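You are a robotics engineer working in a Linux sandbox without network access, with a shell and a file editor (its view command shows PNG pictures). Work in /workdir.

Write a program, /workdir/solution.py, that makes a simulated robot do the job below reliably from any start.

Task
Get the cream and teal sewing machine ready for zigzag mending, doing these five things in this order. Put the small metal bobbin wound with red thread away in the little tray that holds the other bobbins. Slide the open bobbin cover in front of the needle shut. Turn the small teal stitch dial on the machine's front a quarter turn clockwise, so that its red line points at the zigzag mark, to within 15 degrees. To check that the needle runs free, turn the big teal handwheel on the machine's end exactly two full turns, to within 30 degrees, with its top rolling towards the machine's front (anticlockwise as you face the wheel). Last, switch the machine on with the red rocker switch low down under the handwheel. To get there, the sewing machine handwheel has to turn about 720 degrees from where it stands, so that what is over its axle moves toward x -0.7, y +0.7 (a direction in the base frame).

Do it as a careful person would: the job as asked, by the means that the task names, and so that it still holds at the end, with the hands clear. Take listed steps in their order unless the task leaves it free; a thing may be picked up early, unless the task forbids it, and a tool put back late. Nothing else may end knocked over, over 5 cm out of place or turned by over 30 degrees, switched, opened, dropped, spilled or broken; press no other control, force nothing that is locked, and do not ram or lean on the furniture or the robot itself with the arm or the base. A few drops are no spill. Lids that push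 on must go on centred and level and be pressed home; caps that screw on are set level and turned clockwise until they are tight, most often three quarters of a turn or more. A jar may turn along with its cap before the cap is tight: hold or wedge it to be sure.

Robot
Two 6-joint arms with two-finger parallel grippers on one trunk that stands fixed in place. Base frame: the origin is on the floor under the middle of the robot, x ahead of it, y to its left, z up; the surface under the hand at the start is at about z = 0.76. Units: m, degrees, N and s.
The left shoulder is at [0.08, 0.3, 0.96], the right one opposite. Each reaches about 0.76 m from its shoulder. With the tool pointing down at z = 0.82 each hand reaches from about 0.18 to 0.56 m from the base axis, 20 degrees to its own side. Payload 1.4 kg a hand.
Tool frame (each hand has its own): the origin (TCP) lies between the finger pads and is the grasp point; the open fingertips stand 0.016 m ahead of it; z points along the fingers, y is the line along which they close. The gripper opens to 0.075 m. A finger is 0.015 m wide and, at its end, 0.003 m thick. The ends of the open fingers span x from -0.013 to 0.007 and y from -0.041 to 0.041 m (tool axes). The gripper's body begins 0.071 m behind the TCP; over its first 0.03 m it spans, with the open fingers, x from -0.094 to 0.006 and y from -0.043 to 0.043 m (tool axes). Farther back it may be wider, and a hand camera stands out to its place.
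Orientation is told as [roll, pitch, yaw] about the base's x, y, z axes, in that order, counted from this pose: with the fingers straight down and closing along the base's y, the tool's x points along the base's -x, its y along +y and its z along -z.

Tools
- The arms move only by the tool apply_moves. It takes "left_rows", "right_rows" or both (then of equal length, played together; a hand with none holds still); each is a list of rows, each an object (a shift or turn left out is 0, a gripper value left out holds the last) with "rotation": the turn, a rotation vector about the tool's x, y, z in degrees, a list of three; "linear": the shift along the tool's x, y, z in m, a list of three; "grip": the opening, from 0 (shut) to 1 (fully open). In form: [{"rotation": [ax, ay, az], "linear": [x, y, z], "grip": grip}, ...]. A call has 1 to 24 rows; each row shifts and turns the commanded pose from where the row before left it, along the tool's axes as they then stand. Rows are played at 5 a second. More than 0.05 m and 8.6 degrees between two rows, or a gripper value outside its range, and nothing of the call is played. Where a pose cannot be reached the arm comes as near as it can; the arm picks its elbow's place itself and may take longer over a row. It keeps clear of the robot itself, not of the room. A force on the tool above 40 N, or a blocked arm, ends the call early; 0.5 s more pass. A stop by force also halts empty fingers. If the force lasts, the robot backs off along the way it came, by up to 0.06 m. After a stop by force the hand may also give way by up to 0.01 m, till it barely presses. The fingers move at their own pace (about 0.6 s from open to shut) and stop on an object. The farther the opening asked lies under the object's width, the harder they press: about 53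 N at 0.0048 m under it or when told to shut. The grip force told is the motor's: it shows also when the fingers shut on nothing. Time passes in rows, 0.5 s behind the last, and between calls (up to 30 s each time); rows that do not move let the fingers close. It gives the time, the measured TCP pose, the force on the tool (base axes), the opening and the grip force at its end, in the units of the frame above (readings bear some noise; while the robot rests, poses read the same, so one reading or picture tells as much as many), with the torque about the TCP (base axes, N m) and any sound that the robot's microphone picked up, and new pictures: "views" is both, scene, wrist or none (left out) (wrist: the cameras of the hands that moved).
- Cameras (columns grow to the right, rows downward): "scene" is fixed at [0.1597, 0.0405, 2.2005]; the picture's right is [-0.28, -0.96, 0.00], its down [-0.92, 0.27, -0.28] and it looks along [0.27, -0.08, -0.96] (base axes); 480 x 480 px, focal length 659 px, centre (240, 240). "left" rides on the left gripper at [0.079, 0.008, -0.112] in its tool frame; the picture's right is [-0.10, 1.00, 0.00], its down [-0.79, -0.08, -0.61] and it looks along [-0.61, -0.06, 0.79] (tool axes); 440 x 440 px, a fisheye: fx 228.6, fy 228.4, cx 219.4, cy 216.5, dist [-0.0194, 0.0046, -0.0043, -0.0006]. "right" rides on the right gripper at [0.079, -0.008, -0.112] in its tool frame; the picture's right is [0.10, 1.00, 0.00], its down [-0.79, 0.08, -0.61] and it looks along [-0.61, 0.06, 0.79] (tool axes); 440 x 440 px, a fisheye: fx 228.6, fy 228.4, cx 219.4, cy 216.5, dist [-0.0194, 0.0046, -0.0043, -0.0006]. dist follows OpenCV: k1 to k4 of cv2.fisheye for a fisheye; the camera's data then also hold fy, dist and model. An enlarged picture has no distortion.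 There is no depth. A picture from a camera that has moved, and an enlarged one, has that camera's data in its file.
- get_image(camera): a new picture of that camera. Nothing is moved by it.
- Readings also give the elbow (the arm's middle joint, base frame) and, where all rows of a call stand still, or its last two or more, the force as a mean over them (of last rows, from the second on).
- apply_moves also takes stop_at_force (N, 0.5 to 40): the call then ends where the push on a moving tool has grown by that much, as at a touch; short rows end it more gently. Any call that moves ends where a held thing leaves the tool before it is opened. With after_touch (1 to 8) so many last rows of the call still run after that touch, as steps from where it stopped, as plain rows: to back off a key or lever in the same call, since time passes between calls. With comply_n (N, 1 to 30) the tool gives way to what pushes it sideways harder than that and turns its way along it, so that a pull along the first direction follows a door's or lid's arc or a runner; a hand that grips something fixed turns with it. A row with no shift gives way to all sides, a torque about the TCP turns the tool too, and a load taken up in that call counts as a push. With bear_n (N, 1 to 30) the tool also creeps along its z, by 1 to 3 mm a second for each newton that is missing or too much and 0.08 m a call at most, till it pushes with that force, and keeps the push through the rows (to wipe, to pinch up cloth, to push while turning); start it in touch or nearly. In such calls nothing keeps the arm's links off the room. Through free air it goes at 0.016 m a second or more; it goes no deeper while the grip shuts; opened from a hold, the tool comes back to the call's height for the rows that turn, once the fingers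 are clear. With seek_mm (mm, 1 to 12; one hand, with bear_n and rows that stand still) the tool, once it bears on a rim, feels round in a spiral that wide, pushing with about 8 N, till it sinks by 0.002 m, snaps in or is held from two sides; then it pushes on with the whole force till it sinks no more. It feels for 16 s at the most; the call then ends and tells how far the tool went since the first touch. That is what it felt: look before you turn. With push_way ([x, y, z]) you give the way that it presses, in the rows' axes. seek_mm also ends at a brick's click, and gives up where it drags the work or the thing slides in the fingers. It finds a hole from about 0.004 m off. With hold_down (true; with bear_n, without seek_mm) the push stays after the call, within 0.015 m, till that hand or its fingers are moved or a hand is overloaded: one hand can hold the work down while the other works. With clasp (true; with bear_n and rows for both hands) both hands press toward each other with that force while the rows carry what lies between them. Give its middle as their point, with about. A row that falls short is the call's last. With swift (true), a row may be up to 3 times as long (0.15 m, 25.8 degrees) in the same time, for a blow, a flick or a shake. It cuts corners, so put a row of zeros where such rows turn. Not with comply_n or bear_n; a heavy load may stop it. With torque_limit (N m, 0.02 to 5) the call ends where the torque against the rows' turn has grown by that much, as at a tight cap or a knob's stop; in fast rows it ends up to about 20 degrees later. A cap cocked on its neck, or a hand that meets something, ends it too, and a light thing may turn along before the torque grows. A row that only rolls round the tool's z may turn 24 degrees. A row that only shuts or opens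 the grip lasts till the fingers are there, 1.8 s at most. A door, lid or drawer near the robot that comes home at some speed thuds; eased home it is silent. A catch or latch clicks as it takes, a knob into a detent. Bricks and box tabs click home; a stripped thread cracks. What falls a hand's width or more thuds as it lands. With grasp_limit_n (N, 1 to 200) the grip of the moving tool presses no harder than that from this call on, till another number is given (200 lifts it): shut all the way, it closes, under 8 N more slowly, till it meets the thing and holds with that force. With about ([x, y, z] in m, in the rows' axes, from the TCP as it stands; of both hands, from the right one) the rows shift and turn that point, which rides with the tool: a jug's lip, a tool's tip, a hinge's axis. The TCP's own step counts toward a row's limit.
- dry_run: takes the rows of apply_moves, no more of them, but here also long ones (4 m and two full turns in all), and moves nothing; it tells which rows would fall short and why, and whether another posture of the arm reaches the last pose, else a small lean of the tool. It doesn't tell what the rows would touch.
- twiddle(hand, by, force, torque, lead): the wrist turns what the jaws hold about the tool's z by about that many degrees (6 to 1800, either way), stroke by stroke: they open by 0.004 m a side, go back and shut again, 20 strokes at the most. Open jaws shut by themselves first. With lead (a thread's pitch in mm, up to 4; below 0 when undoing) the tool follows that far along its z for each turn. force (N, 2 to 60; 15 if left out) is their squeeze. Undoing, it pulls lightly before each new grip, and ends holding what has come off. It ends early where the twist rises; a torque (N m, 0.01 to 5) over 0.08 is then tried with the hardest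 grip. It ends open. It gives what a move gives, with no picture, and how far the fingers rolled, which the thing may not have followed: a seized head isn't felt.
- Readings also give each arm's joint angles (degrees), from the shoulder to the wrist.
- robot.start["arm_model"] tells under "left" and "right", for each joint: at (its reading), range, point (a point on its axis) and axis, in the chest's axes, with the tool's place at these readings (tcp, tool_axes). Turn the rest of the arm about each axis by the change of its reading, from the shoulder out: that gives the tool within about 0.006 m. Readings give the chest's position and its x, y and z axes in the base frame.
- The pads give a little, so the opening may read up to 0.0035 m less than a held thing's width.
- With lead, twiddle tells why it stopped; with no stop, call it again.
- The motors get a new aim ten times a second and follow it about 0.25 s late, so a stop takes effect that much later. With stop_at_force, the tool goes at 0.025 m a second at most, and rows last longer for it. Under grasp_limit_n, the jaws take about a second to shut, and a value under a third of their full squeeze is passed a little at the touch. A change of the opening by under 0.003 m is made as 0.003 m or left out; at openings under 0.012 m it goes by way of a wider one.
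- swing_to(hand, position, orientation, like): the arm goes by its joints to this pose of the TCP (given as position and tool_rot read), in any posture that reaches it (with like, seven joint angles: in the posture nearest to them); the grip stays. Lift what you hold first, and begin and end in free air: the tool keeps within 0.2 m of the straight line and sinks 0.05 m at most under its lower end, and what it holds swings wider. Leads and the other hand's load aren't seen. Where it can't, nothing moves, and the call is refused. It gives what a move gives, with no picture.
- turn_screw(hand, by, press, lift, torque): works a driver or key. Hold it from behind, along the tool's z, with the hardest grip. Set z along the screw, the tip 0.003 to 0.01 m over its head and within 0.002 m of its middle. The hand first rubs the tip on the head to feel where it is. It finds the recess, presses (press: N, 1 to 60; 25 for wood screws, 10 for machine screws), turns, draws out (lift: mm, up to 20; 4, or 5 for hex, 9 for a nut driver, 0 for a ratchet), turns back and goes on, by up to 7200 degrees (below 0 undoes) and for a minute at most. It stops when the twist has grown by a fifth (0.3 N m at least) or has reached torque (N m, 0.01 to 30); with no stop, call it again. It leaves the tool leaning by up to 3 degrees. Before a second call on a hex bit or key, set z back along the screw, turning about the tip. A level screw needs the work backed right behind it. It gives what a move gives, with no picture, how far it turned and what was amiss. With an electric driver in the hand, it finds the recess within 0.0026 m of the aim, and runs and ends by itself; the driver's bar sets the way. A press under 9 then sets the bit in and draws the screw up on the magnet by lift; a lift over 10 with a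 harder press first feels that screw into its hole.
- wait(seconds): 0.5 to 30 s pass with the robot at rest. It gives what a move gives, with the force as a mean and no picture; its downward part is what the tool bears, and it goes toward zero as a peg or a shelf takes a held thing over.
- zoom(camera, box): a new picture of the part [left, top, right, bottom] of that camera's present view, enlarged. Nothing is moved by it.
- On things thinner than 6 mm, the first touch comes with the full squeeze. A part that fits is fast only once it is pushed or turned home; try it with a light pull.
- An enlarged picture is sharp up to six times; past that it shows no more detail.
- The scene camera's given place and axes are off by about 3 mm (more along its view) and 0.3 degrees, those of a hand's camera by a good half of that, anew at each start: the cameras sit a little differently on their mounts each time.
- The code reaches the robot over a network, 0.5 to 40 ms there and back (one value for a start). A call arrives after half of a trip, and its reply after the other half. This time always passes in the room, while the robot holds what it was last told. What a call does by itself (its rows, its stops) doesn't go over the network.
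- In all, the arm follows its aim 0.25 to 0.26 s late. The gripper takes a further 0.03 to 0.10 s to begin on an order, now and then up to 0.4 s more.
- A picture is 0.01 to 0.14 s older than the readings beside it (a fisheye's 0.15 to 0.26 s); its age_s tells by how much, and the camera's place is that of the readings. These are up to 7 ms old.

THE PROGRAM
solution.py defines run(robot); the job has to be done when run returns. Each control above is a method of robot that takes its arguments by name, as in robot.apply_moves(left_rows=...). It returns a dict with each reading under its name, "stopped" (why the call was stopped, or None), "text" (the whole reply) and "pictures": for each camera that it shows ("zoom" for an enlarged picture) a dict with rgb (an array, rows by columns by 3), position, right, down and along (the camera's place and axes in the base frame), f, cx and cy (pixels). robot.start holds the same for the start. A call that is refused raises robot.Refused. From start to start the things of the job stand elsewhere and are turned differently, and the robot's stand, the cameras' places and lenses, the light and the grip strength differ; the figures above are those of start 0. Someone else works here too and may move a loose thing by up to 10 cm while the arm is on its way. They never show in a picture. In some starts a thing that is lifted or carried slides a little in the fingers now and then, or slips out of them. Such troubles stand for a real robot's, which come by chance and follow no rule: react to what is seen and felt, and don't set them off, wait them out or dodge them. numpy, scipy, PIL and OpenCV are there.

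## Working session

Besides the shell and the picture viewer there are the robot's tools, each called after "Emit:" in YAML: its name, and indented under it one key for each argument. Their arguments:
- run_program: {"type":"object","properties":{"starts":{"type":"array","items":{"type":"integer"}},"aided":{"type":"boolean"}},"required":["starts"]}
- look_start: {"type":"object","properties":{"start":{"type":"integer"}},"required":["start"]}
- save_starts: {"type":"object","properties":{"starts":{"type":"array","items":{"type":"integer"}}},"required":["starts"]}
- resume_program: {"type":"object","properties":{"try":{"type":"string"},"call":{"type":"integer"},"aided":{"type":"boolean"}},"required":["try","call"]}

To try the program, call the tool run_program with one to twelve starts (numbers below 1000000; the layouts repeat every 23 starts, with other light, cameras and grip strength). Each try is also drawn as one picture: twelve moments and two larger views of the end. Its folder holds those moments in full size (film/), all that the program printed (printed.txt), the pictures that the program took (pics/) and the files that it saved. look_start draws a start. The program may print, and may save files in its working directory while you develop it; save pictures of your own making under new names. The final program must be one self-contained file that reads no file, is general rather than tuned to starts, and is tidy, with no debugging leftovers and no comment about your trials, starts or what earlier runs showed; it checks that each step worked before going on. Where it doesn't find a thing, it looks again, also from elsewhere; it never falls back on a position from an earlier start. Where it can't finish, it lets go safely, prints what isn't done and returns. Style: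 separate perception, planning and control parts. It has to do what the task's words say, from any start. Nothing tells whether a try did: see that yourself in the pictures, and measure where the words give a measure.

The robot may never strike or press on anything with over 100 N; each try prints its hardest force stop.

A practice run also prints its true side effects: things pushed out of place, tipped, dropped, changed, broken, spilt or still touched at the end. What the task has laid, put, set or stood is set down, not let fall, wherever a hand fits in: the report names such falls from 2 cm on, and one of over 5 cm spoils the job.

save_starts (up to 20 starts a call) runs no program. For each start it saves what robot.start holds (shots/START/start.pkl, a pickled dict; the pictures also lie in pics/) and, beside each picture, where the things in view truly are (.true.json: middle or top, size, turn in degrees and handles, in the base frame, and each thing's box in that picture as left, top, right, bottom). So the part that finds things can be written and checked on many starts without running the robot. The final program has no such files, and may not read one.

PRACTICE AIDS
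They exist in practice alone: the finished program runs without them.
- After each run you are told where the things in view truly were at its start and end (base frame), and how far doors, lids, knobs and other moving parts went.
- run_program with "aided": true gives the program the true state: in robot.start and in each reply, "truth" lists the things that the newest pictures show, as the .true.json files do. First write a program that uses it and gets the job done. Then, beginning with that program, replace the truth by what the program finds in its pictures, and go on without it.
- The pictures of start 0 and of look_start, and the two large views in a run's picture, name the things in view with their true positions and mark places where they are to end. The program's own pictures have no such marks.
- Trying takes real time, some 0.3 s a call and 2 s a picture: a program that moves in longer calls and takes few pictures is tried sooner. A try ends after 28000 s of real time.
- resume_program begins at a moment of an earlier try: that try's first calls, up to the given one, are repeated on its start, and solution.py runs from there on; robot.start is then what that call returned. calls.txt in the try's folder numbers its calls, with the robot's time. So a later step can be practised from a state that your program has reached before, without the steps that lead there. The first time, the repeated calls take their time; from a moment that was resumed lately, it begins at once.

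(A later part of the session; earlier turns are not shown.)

View /workdir/view/a.png

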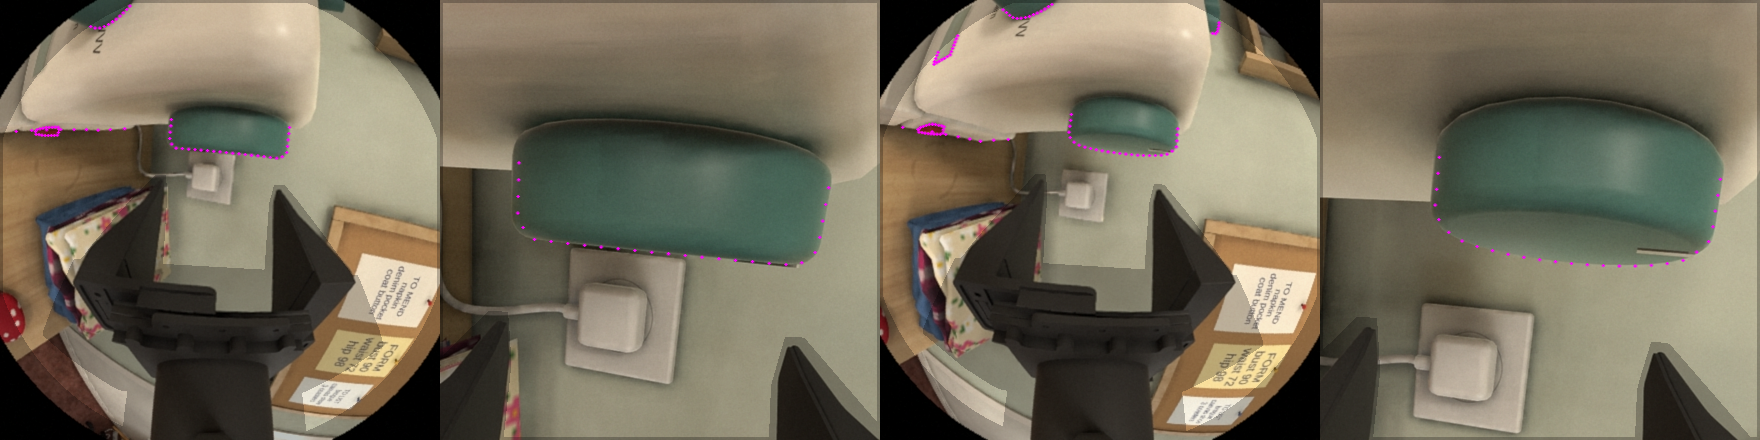

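```bash
cd /workdir && wc -l src/*.py && cat src/a_geometry.py src/b_models.py
```

```text
  112 src/a_geometry.py
  155 src/b_models.py
  454 src/c_perception.py
  317 src/d_planning.py
  297 src/e_control.py
  400 src/f_job.py
 1735 total
"""Gets the sewing machine ready for zigzag mending.

Parts: geometry and models, perception, planning, control, and the job itself.
Units are metres and degrees. The machine frame lies on the floor under the root of
the handwheel: x points from the machine's front to its back, y to the needle end.
"""
import contextlib
import copy
import itertools
import math
from dataclasses import dataclass, field, replace

import cv2
import numpy as np
from scipy.spatial.transform import Rotation

# --------------------------------------------------------------------------------------
# Geometry
# --------------------------------------------------------------------------------------

X, Y, Z = np.eye(3)


def vec(*values):
    return np.array(values, float)


def norm(v):
    return float(np.linalg.norm(v))


def unit(v):
    return np.asarray(v, float) / norm(v)


def rot(rotvec):
    """The matrix of a rotation vector."""
    return cv2.Rodrigues(np.radians(np.asarray(rotvec, float)))[0]


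def rotvec(matrix):
    return Rotation.from_matrix(matrix).as_rotvec(degrees=True)


def wrap(angle, period=360.0):
    return (angle + period / 2) % period - period / 2


class Pose:
    """A place and an orientation; `a @ b` chains two, `a(points)` maps points."""

    def __init__(self, p=(0, 0, 0), R=None):
        self.p = np.asarray(p, float)
        self.R = np.eye(3) if R is None else R

    def __matmul__(self, other):
        return Pose(self.R @ other.p + self.p, self.R @ other.R)

    def __call__(self, points):
        return np.asarray(points, float) @ self.R.T + self.p

    @property
    def inverse(self):
        return Pose(-self.R.T @ self.p, self.R.T)

    @property
    def yaw(self):
        return math.degrees(math.atan2(self.R[1, 0], self.R[0, 0]))

    def shifted(self, shift):
        return Pose(self.p + shift, self.R)

    def nudged(self, twist):
        """Shifted by twist[:3] and turned about its own origin by twist[3:], in outer axes."""
        return Pose(self.p + twist[:3], rot(twist[3:]) @ self.R)

    def twist_to(self, other):
        return np.r_[other.p - self.p, rotvec(other.R @ self.R.T)]

    def turned_about(self, point, turn):
        R = rot(turn)
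        return Pose(point + R @ (self.p - point), R @ self.R)


def flat_pose(x, y, yaw):
    return Pose((x, y, 0), rot(Z * yaw))


def rounded_box(low, high, radius=0.0):
    """Points whose convex hull is a box with rounded edges."""
    low, high = np.asarray(low, float) + radius, np.asarray(high, float) - radius
    octant = [unit(d) for d in itertools.product(range(3), repeat=3) if max(d) == 2]
    points = []
    for upper in itertools.product((False, True), repeat=3):
        corner, signs = np.where(upper, high, low), np.where(upper, 1, -1)
        points += [corner + radius * signs * d for d in octant] if radius else [corner]
    return np.array(points)


def turned_shape(centre, axis, profile, sides=32):
    """Points on a body of revolution; the profile lists (distance along the axis, radius)."""
    u = X if abs(axis[0]) < 0.5 else Y
    angles = np.arange(sides)[:, None] * 2 * np.pi / sides
    ring = np.cos(angles) * u + np.sin(angles) * np.cross(axis, u)
    return np.vstack([np.asarray(centre) + along * axis + r * ring for along, r in profile])


def box_distance(points, low, high):
    """Signed distance of points from a box, negative inside."""
    out = np.maximum(np.asarray(low) - points, points - np.asarray(high))
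    return np.linalg.norm(np.maximum(out, 0), axis=-1) + np.minimum(out.max(axis=-1), 0)

# --------------------------------------------------------------------------------------
# Models of the things of the job
# --------------------------------------------------------------------------------------

DESK = 0.76
WOOD = vec(1.25, 1.0, 0.73)


def tint(rgb):
    """Green against red: teal is well above 0, cream near 0, wood below, red far below."""
    return (rgb[..., 1] - rgb[..., 0]) / (rgb[..., 1] + rgb[..., 0] + 10)


def darkness(rgb):
    return -np.log(np.maximum(rgb.max(axis=-1), 0) + 8)


def blueness(rgb):
    """Blue against red: cream is a little below 0, wood well below."""
    return (rgb[..., 2] - rgb[..., 0]) / (rgb[..., 2] + rgb[..., 0] + 10)


@dataclass(eq=False)
class Part:
    """A convex shape whose outline, within `zone`, shows as a step of `contrast` in a cue."""
    name: str
    points: np.ndarray
    contrast: float
    inside: tuple = (-np.inf, np.inf)
    landmark: bool = False
    cue: object = tint
    zone: tuple = ((-np.inf,) * 3, (np.inf,) * 3)


@dataclass(eq=False)
class Thing:
    """A rigid body; `slack` is how unsure its pose is along and about x, y and z."""
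    parts: list
    pose: Pose = field(default_factory=Pose)
    slack: tuple = (0,) * 6
    blockers: tuple = ()


@dataclass(eq=False)
class Knob:
    """A round teal control that is to be turned about `axis`; its face bears a radial mark."""
    name: str
    face: np.ndarray
    inward: np.ndarray
    axis: np.ndarray
    height: float
    width: float
    mark_radii: tuple


TEAL, RED = (0.06, 1.0), (-1.0, -0.25)

WHEEL = Knob("wheel", vec(0, -0.022, 1.0), Y, -Y, 0.022, 0.071, (0.021, 0.029))
DIAL = Knob("dial", vec(-0.0897, 0.057, 0.96), X, X, 0.019, 0.037, (0.008, 0.014))
SWITCH_TOP = vec(-0.0203, -0.009, 0.817)
DISPLAY = vec(-0.0712, 0.032, 0.8742), vec(-0.0711, 0.082, 0.8962)
TAB_SHUT = vec(-0.1105, 0.34, 0.834)
COVER_TRAVEL = 0.042
TRAY_HALF = vec(0.075, 0.045)
TRAY_INNER_HALF = vec(0.070, 0.040)
TRAY_FLOOR, TRAY_RIM = DESK + 0.004, DESK + 0.012
BOBBIN_RADIUS, BOBBIN_HEIGHT = 0.0106, 0.0115

MACHINE_BOXES = {
    "bed": ((-0.096, 0.0, DESK), (0.095, 0.42, 0.84)),
    "pillar": ((-0.071, 0.0, 0.83), (0.071, 0.116, 1.052)),
    "arm": ((-0.056, 0.1, 0.97), (0.059, 0.305, 1.052)),
    "head": ((-0.061, 0.296, 0.91), (0.059, 0.39, 1.052)),
    "top": ((-0.068, 0.098, 1.0), (0.036, 0.33, 1.072)),
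    "wheel": ((-0.033, -0.022, 0.967), (0.033, 0.0, 1.033)),
    "dial": ((-0.09, 0.039, 0.942), (-0.07, 0.075, 0.978)),
    "cover": ((-0.152, 0.318, 0.828), (-0.09, 0.362, 0.842)),
}


def make_machine():
    wheel = turned_shape((0, 0, 1.0), Y, [(-0.0012, 0.0354), (-0.0186, 0.0354), (-0.0222, 0.0318)])
    dial = turned_shape((0, 0.057, 0.96), X,
                        [(-0.0705, 0.0186), (-0.0883, 0.0186), (-0.0896, 0.0173)])
    ring = turned_shape((0.014, 0.1193, 0), Z, [(1.0503, 0.0202), (1.0705, 0.0202)])
    button = turned_shape((0, 0.338, 0.95), X, [(-0.056, 0.0085), (-0.0615, 0.0085)])
    head = rounded_box((-0.0563, 0.2956, 0.9106), (0.059, 0.3815, 1.0519), 0.0199)
    slider = rounded_box((-0.0677, 0.2263, 1.0036), (-0.055, 0.2377, 1.0184), 0.0015)
    plate = rounded_box((-0.047, 0.2997, 0.8393), (0.042, 0.3803, 0.8394))
    bed = rounded_box((-0.0957, 0.0, 0.7667), (0.094, 0.42, 0.8405), 0.0072)
    rocker = Pose((-0.0205, -0.004, 0.8054), rot(7 * X))(
        rounded_box((-0.0085, -0.0036, -0.0156), (0.0085, 0.0, 0.0156), 0.0015))
    rocker = np.vstack([rocker, rocker * (1, 0, 1) + (0, -0.001, 0.0005)])
    parts = [Part("wheel", wheel, 0.17, TEAL, True, zone=((-1, -1, 0), (1, -0.003, 2))),
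             Part("dial", dial, 0.17, TEAL, True),
             Part("head", head, 0.17, TEAL, True), Part("ring", ring, 0.17, TEAL),
             Part("slider", slider, 0.17), Part("button", button, -0.25),
             Part("display", rounded_box(*DISPLAY), 0.06), Part("plate", plate, 0.2, cue=darkness),
             Part("bed", bed, 0.15, (-0.2, 0.1), cue=blueness),
             Part("switch", rocker, -0.4, RED, True)]
    insets = {"bed": 0.008, "pillar": 0.004, "arm": 0.004, "head": 0.018}
    return Thing(parts, blockers=tuple((np.add(MACHINE_BOXES[name][0], inset),
                                        np.subtract(MACHINE_BOXES[name][1], inset))
                                       for name, inset in insets.items()))


def make_cover(opening, slack):
    tab = rounded_box(TAB_SHUT + (0, -0.015, -0.006), TAB_SHUT + (0.013, 0.015, 0.006), 0.002)
    return Thing([Part("tab", tab, 0.17, TEAL, True)], Pose(-X * opening), (slack, 0, 0, 0, 0, 0))


def make_tray(pose, slack):
    corner, points = 0.0081, []
    for z, inset in ((TRAY_RIM, 0.0019), (TRAY_RIM - 0.0019, 0), (DESK + 0.0005, 0.0016)):
        for signs in itertools.product((-1, 1), repeat=2):
            for a in np.linspace(0, np.pi / 2, 5):
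                edge = TRAY_HALF + 0.0002 - corner + (corner - inset) * vec(np.cos(a), np.sin(a))
                points.append([*(edge * signs), z])
    return Thing([Part("tray", np.array(points), 0.18, (-0.22, 0.15), True, blueness)], pose,
                 (slack, slack, 0, 0, 0, 500 * slack))


def make_bobbin(pose):
    """The red bobbin; its pose is that of its middle, with z along its axle."""
    top, under = BOBBIN_HEIGHT / 2, BOBBIN_HEIGHT / 2 - 0.0012

    def disc(radius, *heights):
        return turned_shape((0, 0, 0), Z, [(height, radius) for height in heights], 16)

    return Thing([Part("flange", disc(BOBBIN_RADIUS, under, top), 0.1, (-0.22, 0.1)),
                  Part("thread", disc(0.0098, -under, under), -0.3, RED),
                  Part("hole", disc(0.003, top), -0.25)], pose, (0.004, 0.004, 0.0007, 0, 0, 10))


def make_fingers(gap):
    """The ends of both fingers, in tool axes."""
    profile = [(0.0041, 0.016, 0.0025), (0.0067, 0.0134, 0.0025), (-0.0058, 0.016, 0.0025),
               (0.0044, -0.014, 0.0094), (-0.031, -0.014, 0.0094)]
    shapes = [np.array([(x, side * (gap / 2 + y), z) for x, z, thickness in profile
                        for y in (0.0003, thickness)]) for side in (-1, 1)]
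    zone = ((-0.02, -0.1, -0.004), (0.1, 0.1, 0.1))
    return Thing([Part("finger", shape, 0.5, cue=darkness, zone=zone) for shape in shapes])


def hand_hulls(gap):
    """Convex shapes that together cover the hand, in tool axes."""
    profile = [(-0.009, 0.0165, 0.004), (0.007, 0.0165, 0.004),
               (0.007, -0.06, 0.022), (-0.08, -0.06, 0.022)]
    fingers = [np.array([(x, side * (gap / 2 + y), z) for x, z, thickness in profile
                         for y in (0, thickness)]) for side in (-1, 1)]
    half = max(0.043, gap / 2 + 0.024)
    return fingers + [rounded_box((-0.094, -half, -0.095), (0.008, half, -0.06)),
                      rounded_box((-0.075, -0.032, -0.2), (-0.012, 0.032, -0.09))]
```

```bash
cd /workdir && cat src/c_perception.py
```

```text
# --------------------------------------------------------------------------------------
# Perception
# --------------------------------------------------------------------------------------

def colour_gains(data):
    """Gains that take out a camera's colour cast, from a picture that shows the wooden desk."""
    rgb = cv2.GaussianBlur(np.asarray(data["rgb"], np.float32), (0, 0), 1.5)
    wood = rgb[(np.abs(tint(rgb) + 0.14) < 0.11) & (blueness(rgb) < -0.14)]
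    if len(wood) < 2000:
        return np.ones(3)
    return WOOD / np.median(wood / (wood[:, 1:2] + 1e-6), axis=0)


class Picture:
    """A picture with its lens. `mount` is the camera's pose on whatever carries it."""

    def __init__(self, data, gains=1.0, carrier=None, grain=1.0):
        self.grain = grain
        self.rgb = (np.asarray(data["rgb"]) * gains).astype(np.float32)
        self.size = self.rgb.shape[0]
        axes = np.array([data["right"], data["down"], data["along"]]).T
        pose = Pose(data["position"], Rotation.from_matrix(axes).as_matrix())
        self.mount = pose if carrier is None else carrier.inverse @ pose
        self.focal = vec(data["f"], data.get("fy", data["f"]))
        self.centre = vec(data["cx"], data["cy"])
        self.dist = data["dist"] if data.get("model") == "fisheye" else None
        self.free = np.zeros((self.size, self.size), np.uint8)
        self.free[3:-3, 3:-3] = 1
        if self.dist is not None:
            rows, columns = np.indices(self.free.shape)
            self.free[np.hypot(columns - self.centre[0], rows - self.centre[1])
                      > 1.01 * self.focal[0]] = 0

    def _bend(self, angle):
        return angle * (1 + sum(k * angle ** (2 * i + 2) for i, k in enumerate(self.dist)))

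    def project(self, points):
        """Pixels of points given in the camera's axes."""
        if self.dist is None:
            return self.centre + self.focal * points[..., :2] / np.maximum(points[..., 2:], 1e-3)
        radius = np.linalg.norm(points[..., :2], axis=-1, keepdims=True) + 1e-12
        angle = np.minimum(np.arctan2(radius, points[..., 2:]), 1.5)
        return self.centre + self.focal * points[..., :2] / radius * self._bend(angle)

    def ray(self, pixel):
        plane = (pixel - self.centre) / self.focal
        if self.dist is None:
            return unit([*plane, 1])
        angles = np.linspace(0, 1.4, 200)
        angle = np.interp(norm(plane), self._bend(angles), angles)
        return vec(*(plane / (norm(plane) + 1e-12) * math.sin(angle)), math.cos(angle))

    def sample(self, pixels, image=None):
        grid = (np.clip(pixels, -9, self.size + 9) - 0.5).astype(np.float32)
        return cv2.remap(self.rgb if image is None else image, grid[..., 0], grid[..., 1],
                         cv2.INTER_LINEAR, borderMode=cv2.BORDER_REPLICATE)

    def shows(self, pixels):
        index = np.clip(pixels, 0, self.size - 1).astype(int)
        return self.free[index[..., 1], index[..., 0]] > 0

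    def hide_hand(self, gap):
        """Marks the pixels that the camera's own hand covers."""
        covered = np.zeros_like(self.free)
        share = np.linspace(0, 1, 6)[:, None, None, None]
        for hull in hand_hulls(gap):
            points = (hull[:, None] * share + hull[None] * (1 - share)).reshape(-1, 3)
            points = self.mount.inverse(points)
            pixels = np.clip(self.project(points[points[:, 2] > 0.005]), -3000, 3000)
            cv2.fillConvexPoly(covered, cv2.convexHull(pixels.astype(np.int32)), 1)
        self.free[cv2.dilate(covered, np.ones((5, 5), np.uint8)) > 0] = 0

    def colours_at(self, carrier, points):
        """Colours of a 2-D array of points, and which of them are in view."""
        pixels = self.project((carrier @ self.mount).inverse(points))
        return self.sample(pixels), self.shows(pixels)

    def box_round(self, carrier, point, half):
        """A square of the picture round a point, for enlarging."""
        pixel = self.project((carrier @ self.mount).inverse(point))
        left, top = (np.clip(pixel, half, self.size - half) - half).astype(int).tolist()
        return [left, top, left + 2 * half, top + 2 * half]


def level_grid(low, high, z, step):
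    """Points on a level plane, indexed by x and y."""
    x, y = np.meshgrid(*(np.arange(a, b, step) for a, b in zip(low, high)), indexing="ij")
    return np.dstack([x, y, np.full_like(x, z)])


def outline(points, picture, spacing, most=48):
    """Samples on the outline of a convex shape: their places, pixels and outward normals."""
    towards = unit(points.mean(axis=0))
    depth = points @ towards
    if depth.min() < 0.01 or towards[2] < 0.2:
        return None
    across = unit(np.cross(towards, Y if abs(towards[1]) < 0.9 else X))
    plane = np.c_[points @ across, points @ np.cross(towards, across)] / depth[:, None]
    start = points[cv2.convexHull((plane * 1000).astype(np.float32), returnPoints=False)[:, 0]]
    side = np.roll(start, -1, axis=0) - start
    corners = picture.project(start)
    lengths = np.linalg.norm(np.roll(corners, -1, axis=0) - corners, axis=1)
    run = np.r_[0, np.cumsum(lengths)]
    count = int(min(most, run[-1] / spacing))
    if count < 6:
        return None
    at = (np.arange(count) + 0.5) * run[-1] / count
    k = np.searchsorted(run, at) - 1
    places = start[k] + side[k] * ((at - run[k]) / lengths[k])[:, None]
    pixels = picture.project(places)
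    tangents = picture.project(places + 0.01 * side[k]) - pixels
    normals = tangents[:, ::-1] * (1, -1) / (np.linalg.norm(tangents, axis=1)[:, None] + 1e-12)
    return places, pixels, normals * np.sign(np.sum((pixels - corners.mean(axis=0)) * normals))


def blocked(points, eye, boxes):
    """Which points a box hides from the eye."""
    hidden = np.zeros(len(points), bool)
    way = eye - points
    way[np.abs(way) < 1e-9] = 1e-9
    for low, high in boxes:
        a, b = (low - points) / way, (high - points) / way
        enter, leave = np.minimum(a, b).max(axis=1), np.maximum(a, b).min(axis=1)
        hidden |= np.maximum(enter, 0) < np.minimum(leave, 1)
    return hidden


def edge_strength(part, inner, outer):
    """How well cue values on both sides of an edge match the part, about 0 to 1."""
    return (inner - outer) / part.contrast * ((inner > part.inside[0]) & (inner < part.inside[1]))


def find_edges(picture, part, pixels, normals, reach):
    """Offsets along the normals to the part's edge, and where one was found."""
    step, blur, width = picture.grain / 2, 2, 6
    half = int(reach / step) + width + 1
    offsets = np.arange(-half, half + 1) * step
    lines = pixels[:, None] + normals[:, None] * offsets[:, None]
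    beside = (normals[:, ::-1] * (1, -1))[:, None]
    colours = sum(picture.sample(lines + beside * k) for k in (-1, 0, 1)) / 3
    sums = np.c_[np.zeros(len(pixels)), np.cumsum(part.cue(colours), axis=1)]
    k = np.arange(width, 2 * half - width + 1)
    run = width - blur + 1
    strength = edge_strength(part, (sums[:, k - blur + 1] - sums[:, k - width]) / run,
                             (sums[:, k + width + 1] - sums[:, k + blur]) / run)
    merit = np.minimum(strength, 1) + 0.15 * np.clip(strength, 0, 3)
    best = np.argmax(merit - 0.3 * (offsets[k] / reach) ** 2, axis=1)
    rows = np.arange(len(pixels))
    window = colours[rows[:, None], k[best][:, None] + np.arange(-width, width + 1)]
    inner, outer = window[:, :2].mean(axis=1), window[:, -2:].mean(axis=1)
    span = (inner - outer)[:, None]
    share = np.sum((window - outer[:, None]) * span, axis=-1) / (np.sum(span ** 2, axis=-1) + 1e-6)
    fine = (np.clip(share, 0, 1).sum(axis=1) - width - 0.5) * step
    return offsets[k[best]] + fine, strength[rows, best] > 0.45


@dataclass
class Match:
    """Outline points of a part, in its thing's frame, and where a picture shows them."""
    picture: Picture
    thing: Thing
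    part: Part
    points: np.ndarray
    pixels: np.ndarray
    normals: np.ndarray
    weights: np.ndarray
    sought: int = 0


class Fit:
    """Moves a camera's carrier and some things, within their slack, until outlines match."""

    def __init__(self, pictures, carrier, things, spacing=3.0):
        self.pictures, self.carrier, self.things, self.spacing = pictures, carrier, things, spacing
        self.bodies = [carrier] + things
        slack = np.concatenate([body.slack for body in self.bodies]).astype(float)
        self.spread = np.diag(slack)[:, slack > 0]
        self.state = np.zeros(self.spread.shape[1])
        self.covariance = np.eye(len(self.state))
        self.matches = []

    def poses(self, state=None):
        twists = (self.spread @ (self.state if state is None else state)).reshape(-1, 6)
        return {body: body.pose.nudged(twist) if twist.any() else body.pose
                for body, twist in zip(self.bodies, twists)}

    def pose(self, body):
        return self.poses()[body]

    def _outlines(self, picture):
        poses = self.poses()
        camera = poses[self.carrier] @ picture.mount
        for thing in self.things:
            to_camera = camera.inverse @ poses[thing]
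            for part in thing.parts:
                found = outline(to_camera(part.points), picture, self.spacing)
                if found is None:
                    continue
                places, pixels, normals = found
                points = to_camera.inverse(places)
                seen = picture.shows(pixels) & (box_distance(points, *part.zone) < 0)
                for other in self.things:
                    if other.blockers:
                        eye = poses[other].inverse @ camera
                        seen &= ~blocked(eye(places), eye.p, other.blockers)
                if seen.sum() >= 5:
                    blur = picture.focal[0] * 0.0003 / np.linalg.norm(places[seen], axis=1)
                    yield Match(picture, thing, part, points[seen], pixels[seen],
                                normals[seen], 1 / np.hypot(0.3, blur), int(seen.sum()))

    def _landmarks(self, reach):
        """Matches that slide whole landmark outlines over the first picture."""
        picture, groups = self.pictures[0], []
        shifts = np.mgrid[-reach:reach + 1, -reach:reach + 1].reshape(2, -1).T
        for m in self._outlines(picture):
            if not m.part.landmark:
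                continue
            cue = cv2.GaussianBlur(m.part.cue(picture.rgb), (0, 0), 0.8)
            moved = m.pixels + shifts[:, None]
            strength = edge_strength(m.part, picture.sample(moved - 2.5 * m.normals, cue),
                                     picture.sample(moved + 2.5 * m.normals, cue))
            score = np.clip(strength, -1, 1).mean(axis=1)
            best = np.argmax(score - 0.05 * np.sum(shifts ** 2, axis=1) / reach ** 2)
            if score[best] > 0.3:
                count = len(m.pixels)
                groups.append([replace(m, pixels=moved[best], normals=np.tile(axis, (count, 1)),
                                       weights=np.full(count, 0.5 / math.sqrt(count)))
                               for axis in np.eye(2)])
        return groups

    def _measure(self, reach):
        self.matches = []
        for picture in self.pictures:
            scale = picture.focal[0] / self.pictures[0].focal[0]
            for m in self._outlines(picture):
                offset, found = find_edges(picture, m.part, m.pixels, m.normals, reach * scale)
                pixels = m.pixels + m.normals * offset[:, None]
                self.matches.append(replace(
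                    m, points=m.points[found], pixels=pixels[found], normals=m.normals[found],
                    weights=m.weights[found] / max(1.0, reach / 2)))

    def _misses(self, state):
        poses, misses = self.poses(state), [np.zeros(0)]
        for m in self.matches:
            to_camera = (poses[self.carrier] @ m.picture.mount).inverse @ poses[m.thing]
            gap = m.picture.project(to_camera(m.points)) - m.pixels
            misses.append(np.sum(gap * m.normals, axis=1) * m.weights)
        return misses

    def _solve(self):
        identity = np.eye(len(self.state))
        for tolerance in (6.0, 3.0, 1.5)[:3 * len(identity)]:
            miss = np.concatenate(self._misses(self.state))
            slope = np.array([np.concatenate(self._misses(self.state + 1e-3 * e)) - miss
                              for e in identity]) / 1e-3
            trust = 1 / (1 + (miss / tolerance) ** 2)
            self.covariance = np.linalg.inv((slope * trust) @ slope.T + identity)
            self.state = self.state - self.covariance @ (slope @ (trust * miss) + self.state)

    def refine(self, reaches=(5, 3, 2)):
        for reach in reaches:
            self._measure(reach)
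            self._solve()
        return self

    def search(self, reach):
        """Fits from afar, led by no landmark, by each and by all, and keeps the best outcome."""
        first, outcomes, leads = self.state, [], self._landmarks(reach)
        for lead in [[], *leads, sum(leads, [])]:
            self.state, self.matches = first, lead
            self._solve()
            self.matches = sum(self._landmarks(8), lead)
            self._solve()
            self.refine((5, 3))
            outcomes.append((self.merit(), self.state))
        self.state = max(outcomes, key=lambda outcome: outcome[0])[1]
        return self.refine((3, 2))

    def merit(self):
        miss = np.concatenate(self._misses(self.state))
        return float(np.sum(np.exp(-miss ** 2 / 4)) - 0.5 * self.state @ self.state)

    def support(self, *names):
        """How many outline points of the named parts, or of all, match, and what share that is."""
        counts = [(np.sum(np.abs(miss) < 2.5), m.sought)
                  for m, miss in zip(self.matches, self._misses(self.state)[1:])
                  if m.part.name in names or not names]
        matched, sought = np.sum([(0, 0)] + counts, axis=0)
        return int(matched), matched / max(sought, 1)

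    def sees(self, *names, count=12, share=0.45):
        matched, matched_share = self.support(*names)
        return matched >= count and matched_share >= share


def mount_error(picture, gap):
    """How the hand camera truly sits against its data, from where it sees the fingertips."""
    view = copy.copy(picture)
    view.mount = Pose()
    camera = Thing([], picture.mount, (0.0015,) * 3 + (0.15,) * 3)
    fit = Fit([view], camera, [make_fingers(gap)], spacing=1.5).refine((7, 5, 3, 2))
    return fit.pose(camera) @ picture.mount.inverse if fit.sees("finger", share=0.7) else Pose()


def guess_machine(picture):
    """The machine's rough pose in the base frame, from the teal head and ring on its top."""
    step = 0.006
    grid = level_grid((0.0, -0.9), (1.3, 0.9), 1.055, step)
    colours, seen = picture.colours_at(Pose(), grid)
    teal = ((tint(colours) > 0.1) & seen).astype(np.float32)
    cream = ((np.abs(tint(colours) + 0.04) < 0.07) & (colours.min(axis=-1) > 70) & seen)
    layers = [cv2.GaussianBlur(layer.astype(np.float32), (0, 0), 1.0) for layer in (teal, cream)]
    probes = [(0, x, y, 1) for x in (-0.035, 0.035) for y in (0.32, 0.355)]
    probes += [(0, 0.0147, 0.119, 4)]
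    probes += [(1, x, y, 0.5) for x in (-0.03, 0.03) for y in (0.04, 0.07, 0.17, 0.23, 0.285)]
    best = (-1.0, None)
    for yaw in range(-180, 180, 3):
        score = 0
        for layer, x, y, weight in probes:
            dx, dy, _ = rot(Z * yaw) @ (x, y - 0.2, 0) / step
            score += weight * cv2.warpAffine(layers[layer], np.float32([[1, 0, -dy], [0, 1, -dx]]),
                                             teal.shape[::-1])
        peak = np.unravel_index(np.argmax(score), score.shape)
        if score[peak] > best[0]:
            best = (score[peak], flat_pose(*grid[peak][:2], yaw) @ Pose(-0.2 * Y))
    return best[1]


def locate_machine(pictures, guess):
    """The machine's pose in the base frame, or None if the pictures don't bear it out."""
    machine = replace(make_machine(), pose=guess, slack=(0.02, 0.02, 0, 0, 0, 4))
    fit = Fit(pictures, Thing([], slack=(0, 0, 0.004, 0, 0, 0)), [machine]).search(10)
    good = fit.sees("head", "ring", count=20) and fit.sees("wheel", "dial", "slider", count=20)
    return fit.pose(machine) if good else None


def guess_trays(picture, carrier):
    """Likely poses of the tray on the desk in front of the machine, the best first."""
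    step = 0.003
    grid = level_grid((-0.6, -0.35), (-0.04, 0.85), TRAY_RIM - 0.003, step)
    colours, seen = picture.colours_at(carrier, grid)
    bluish = np.clip((tint(colours) + 0.07) / 0.07, 0, 1) * (colours.min(axis=-1) > 45)
    bluish = np.where(seen, bluish * (tint(colours) < 0.18), 0.3).astype(np.float32)
    patch = level_grid((-0.105, -0.105), (0.106, 0.106), 0, step)
    guesses = []
    for yaw in range(-90, 90, 6):
        beyond = np.max(np.abs(patch @ rot(Z * yaw))[..., :2] - TRAY_HALF, axis=-1)
        inner, outer = (beyond < 0) & (beyond > -0.012), (beyond > 0.003) & (beyond < 0.015)
        kernel = (inner / inner.sum() + (beyond < 0) / np.sum(beyond < 0)) / 2 - outer / outer.sum()
        score = cv2.filter2D(bluish, -1, kernel.astype(np.float32))
        peak = np.unravel_index(np.argmax(score), score.shape)
        guesses.append((score[peak], flat_pose(*grid[peak][:2], yaw)))
    distinct = []
    for score, pose in sorted(guesses, key=lambda guess: -guess[0]):
        if score > 0.3 and all(norm(pose.p - other.p) > 0.04 for other in distinct):
            distinct.append(pose)
    return distinct[:3]


def locate_tray(pictures, carrier):
    """The tray's pose, or None."""
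    for guess in guess_trays(pictures[0], carrier):
        tray = make_tray(guess, 0.01)
        fit = Fit(pictures, Thing([], carrier, (0, 0, 0.006, 0, 0, 0)), [tray]).refine((6, 4, 3, 2))
        if fit.sees("tray", count=24, share=0.6):
            return fit.pose(tray)
    return None


def free_spot(picture, carrier, tray):
    """The place on the tray's floor, in its frame, that has the most room, and that room."""
    step = 0.0005
    grid = level_grid(-TRAY_INNER_HALF, TRAY_INNER_HALF, TRAY_FLOOR, step)
    colours, seen = picture.colours_at(carrier, tray(grid + Z * BOBBIN_HEIGHT / 2))
    image = cv2.GaussianBlur(np.log(colours + 10), (0, 0), 1.5)
    slope = np.hypot(*np.gradient(image, axis=(0, 1))).max(axis=-1)
    plain = np.pad(seen & (slope < 0.025), 1).astype(np.uint8)
    room = cv2.distanceTransform(plain, cv2.DIST_L2, 5)[1:-1, 1:-1] * step
    peak = np.unravel_index(np.argmax(cv2.GaussianBlur(room, (0, 0), 6)), room.shape)
    return grid[peak], float(room[peak])


def red_rays(picture, carrier):
    """Sight lines to red patches on the desk that are no larger than the bobbin."""
    camera = carrier @ picture.mount
    red = (tint(cv2.GaussianBlur(picture.rgb, (0, 0), 0.7)) < -0.33) & (picture.free > 0)
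    count, _, stats, middles = cv2.connectedComponentsWithStats(red.astype(np.uint8))
    for k in range(1, count):
        ray = camera.R @ picture.ray(middles[k] + 0.5)
        if ray[2] > -0.15:
            continue
        scale = (DESK + BOBBIN_RADIUS - camera.p[2]) / ray[2] / picture.focal[0]
        if stats[k, 4] * scale ** 2 > 6e-6 and max(stats[k, 2:4]) * scale < 0.034:
            yield ray


def guess_bobbins(eye, ray, disturbed):
    """Poses and half heights of bobbins whose thread, or the hole in whose top, is on a ray."""
    rise = BOBBIN_HEIGHT / 2
    stances = [(np.eye(3), floor, rise) for floor in ((DESK, TRAY_RIM) if disturbed else (DESK,))]
    marks = [(*stance, Z * rise) for stance in stances]
    if disturbed:
        back = math.degrees(math.atan2(-ray[1], -ray[0]))
        stances += [(rot(Z * (back + turn)) @ rot(Y * 90), DESK, BOBBIN_RADIUS)
                    for turn in range(-80, 81, 20)]
    for R, floor, rise in stances:
        marks.append((R, floor, rise, 0.8 * BOBBIN_RADIUS * unit(R @ (-ray @ R * (1, 1, 0)))))
    for R, floor, rise, mark in marks:
        spot = eye + ray * (floor + rise + mark[2] - eye[2]) / ray[2]
        yield Pose(spot - mark, R), rise


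def locate_bobbin(pictures, carrier, near, within, disturbed):
    """The red bobbin's foot near a place, or None. Disturbed, it may lie or stand on the rim."""
    eye, best = (carrier @ pictures[0].mount).p, (0.0, None)
    for ray in itertools.chain(*(red_rays(picture, carrier) for picture in pictures)):
        for guess, rise in guess_bobbins(eye, ray, disturbed):
            if norm(guess.p - near) > within:
                continue
            bobbin = make_bobbin(guess)
            fit = Fit(pictures, Thing([], carrier), [bobbin], spacing=2.0).refine((4, 3, 2))
            if fit.sees(count=20, share=0.22) and fit.merit() > best[0]:
                best = (fit.merit(), fit.pose(bobbin).p - Z * rise)
    return best[1]


def display_lit(picture, carrier):
    """Whether the display shows a figure, or None if it is hidden."""
    y, z = np.meshgrid(*np.linspace(DISPLAY[0] + 0.002, DISPLAY[1] - 0.002, 60).T[1:])
    colours, seen = picture.colours_at(carrier, np.dstack([np.full_like(y, DISPLAY[0][0]), y, z]))
    brightness = cv2.GaussianBlur(colours.mean(axis=-1), (0, 0), 0.8)
    ground = cv2.morphologyEx(brightness, cv2.MORPH_CLOSE, np.ones((1, 11), np.uint8))
    ink = 1 - brightness[:, 6:-6] / ground[:, 6:-6]
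    debug('display', np.percentile(ink, [90, 95, 98]), seen.mean())
    return bool(np.percentile(ink, 95) > 0.07) if seen.all() else None


def mark_angle(picture, carrier, knob):
    """How far a knob's mark is turned from the top, or None if it is hidden."""
    angles = np.arange(360)
    spokes = np.array([rot(knob.axis * angle) @ Z for angle in angles])
    points = knob.face + np.linspace(*knob.mark_radii, 6)[:, None, None] * spokes
    colours, seen = picture.colours_at(carrier, points)
    cue = tint(colours)
    teal = np.median(cue[seen]) if seen.mean() > 0.4 else 0
    if teal < TEAL[0]:
        return None
    pale = np.median(np.where(seen & (colours.max(axis=-1) > 60), 1 - cue / teal, 0), axis=0)
    peak = np.argmax(pale)
    offsets = wrap(angles - peak)
    marked = pale > 0.5 * pale[peak]
    if pale[peak] < 0.45 or np.any(marked & (np.abs(offsets) > 30)):
        return None
    return float(wrap(peak + np.average(offsets[marked], weights=pale[marked])))
```

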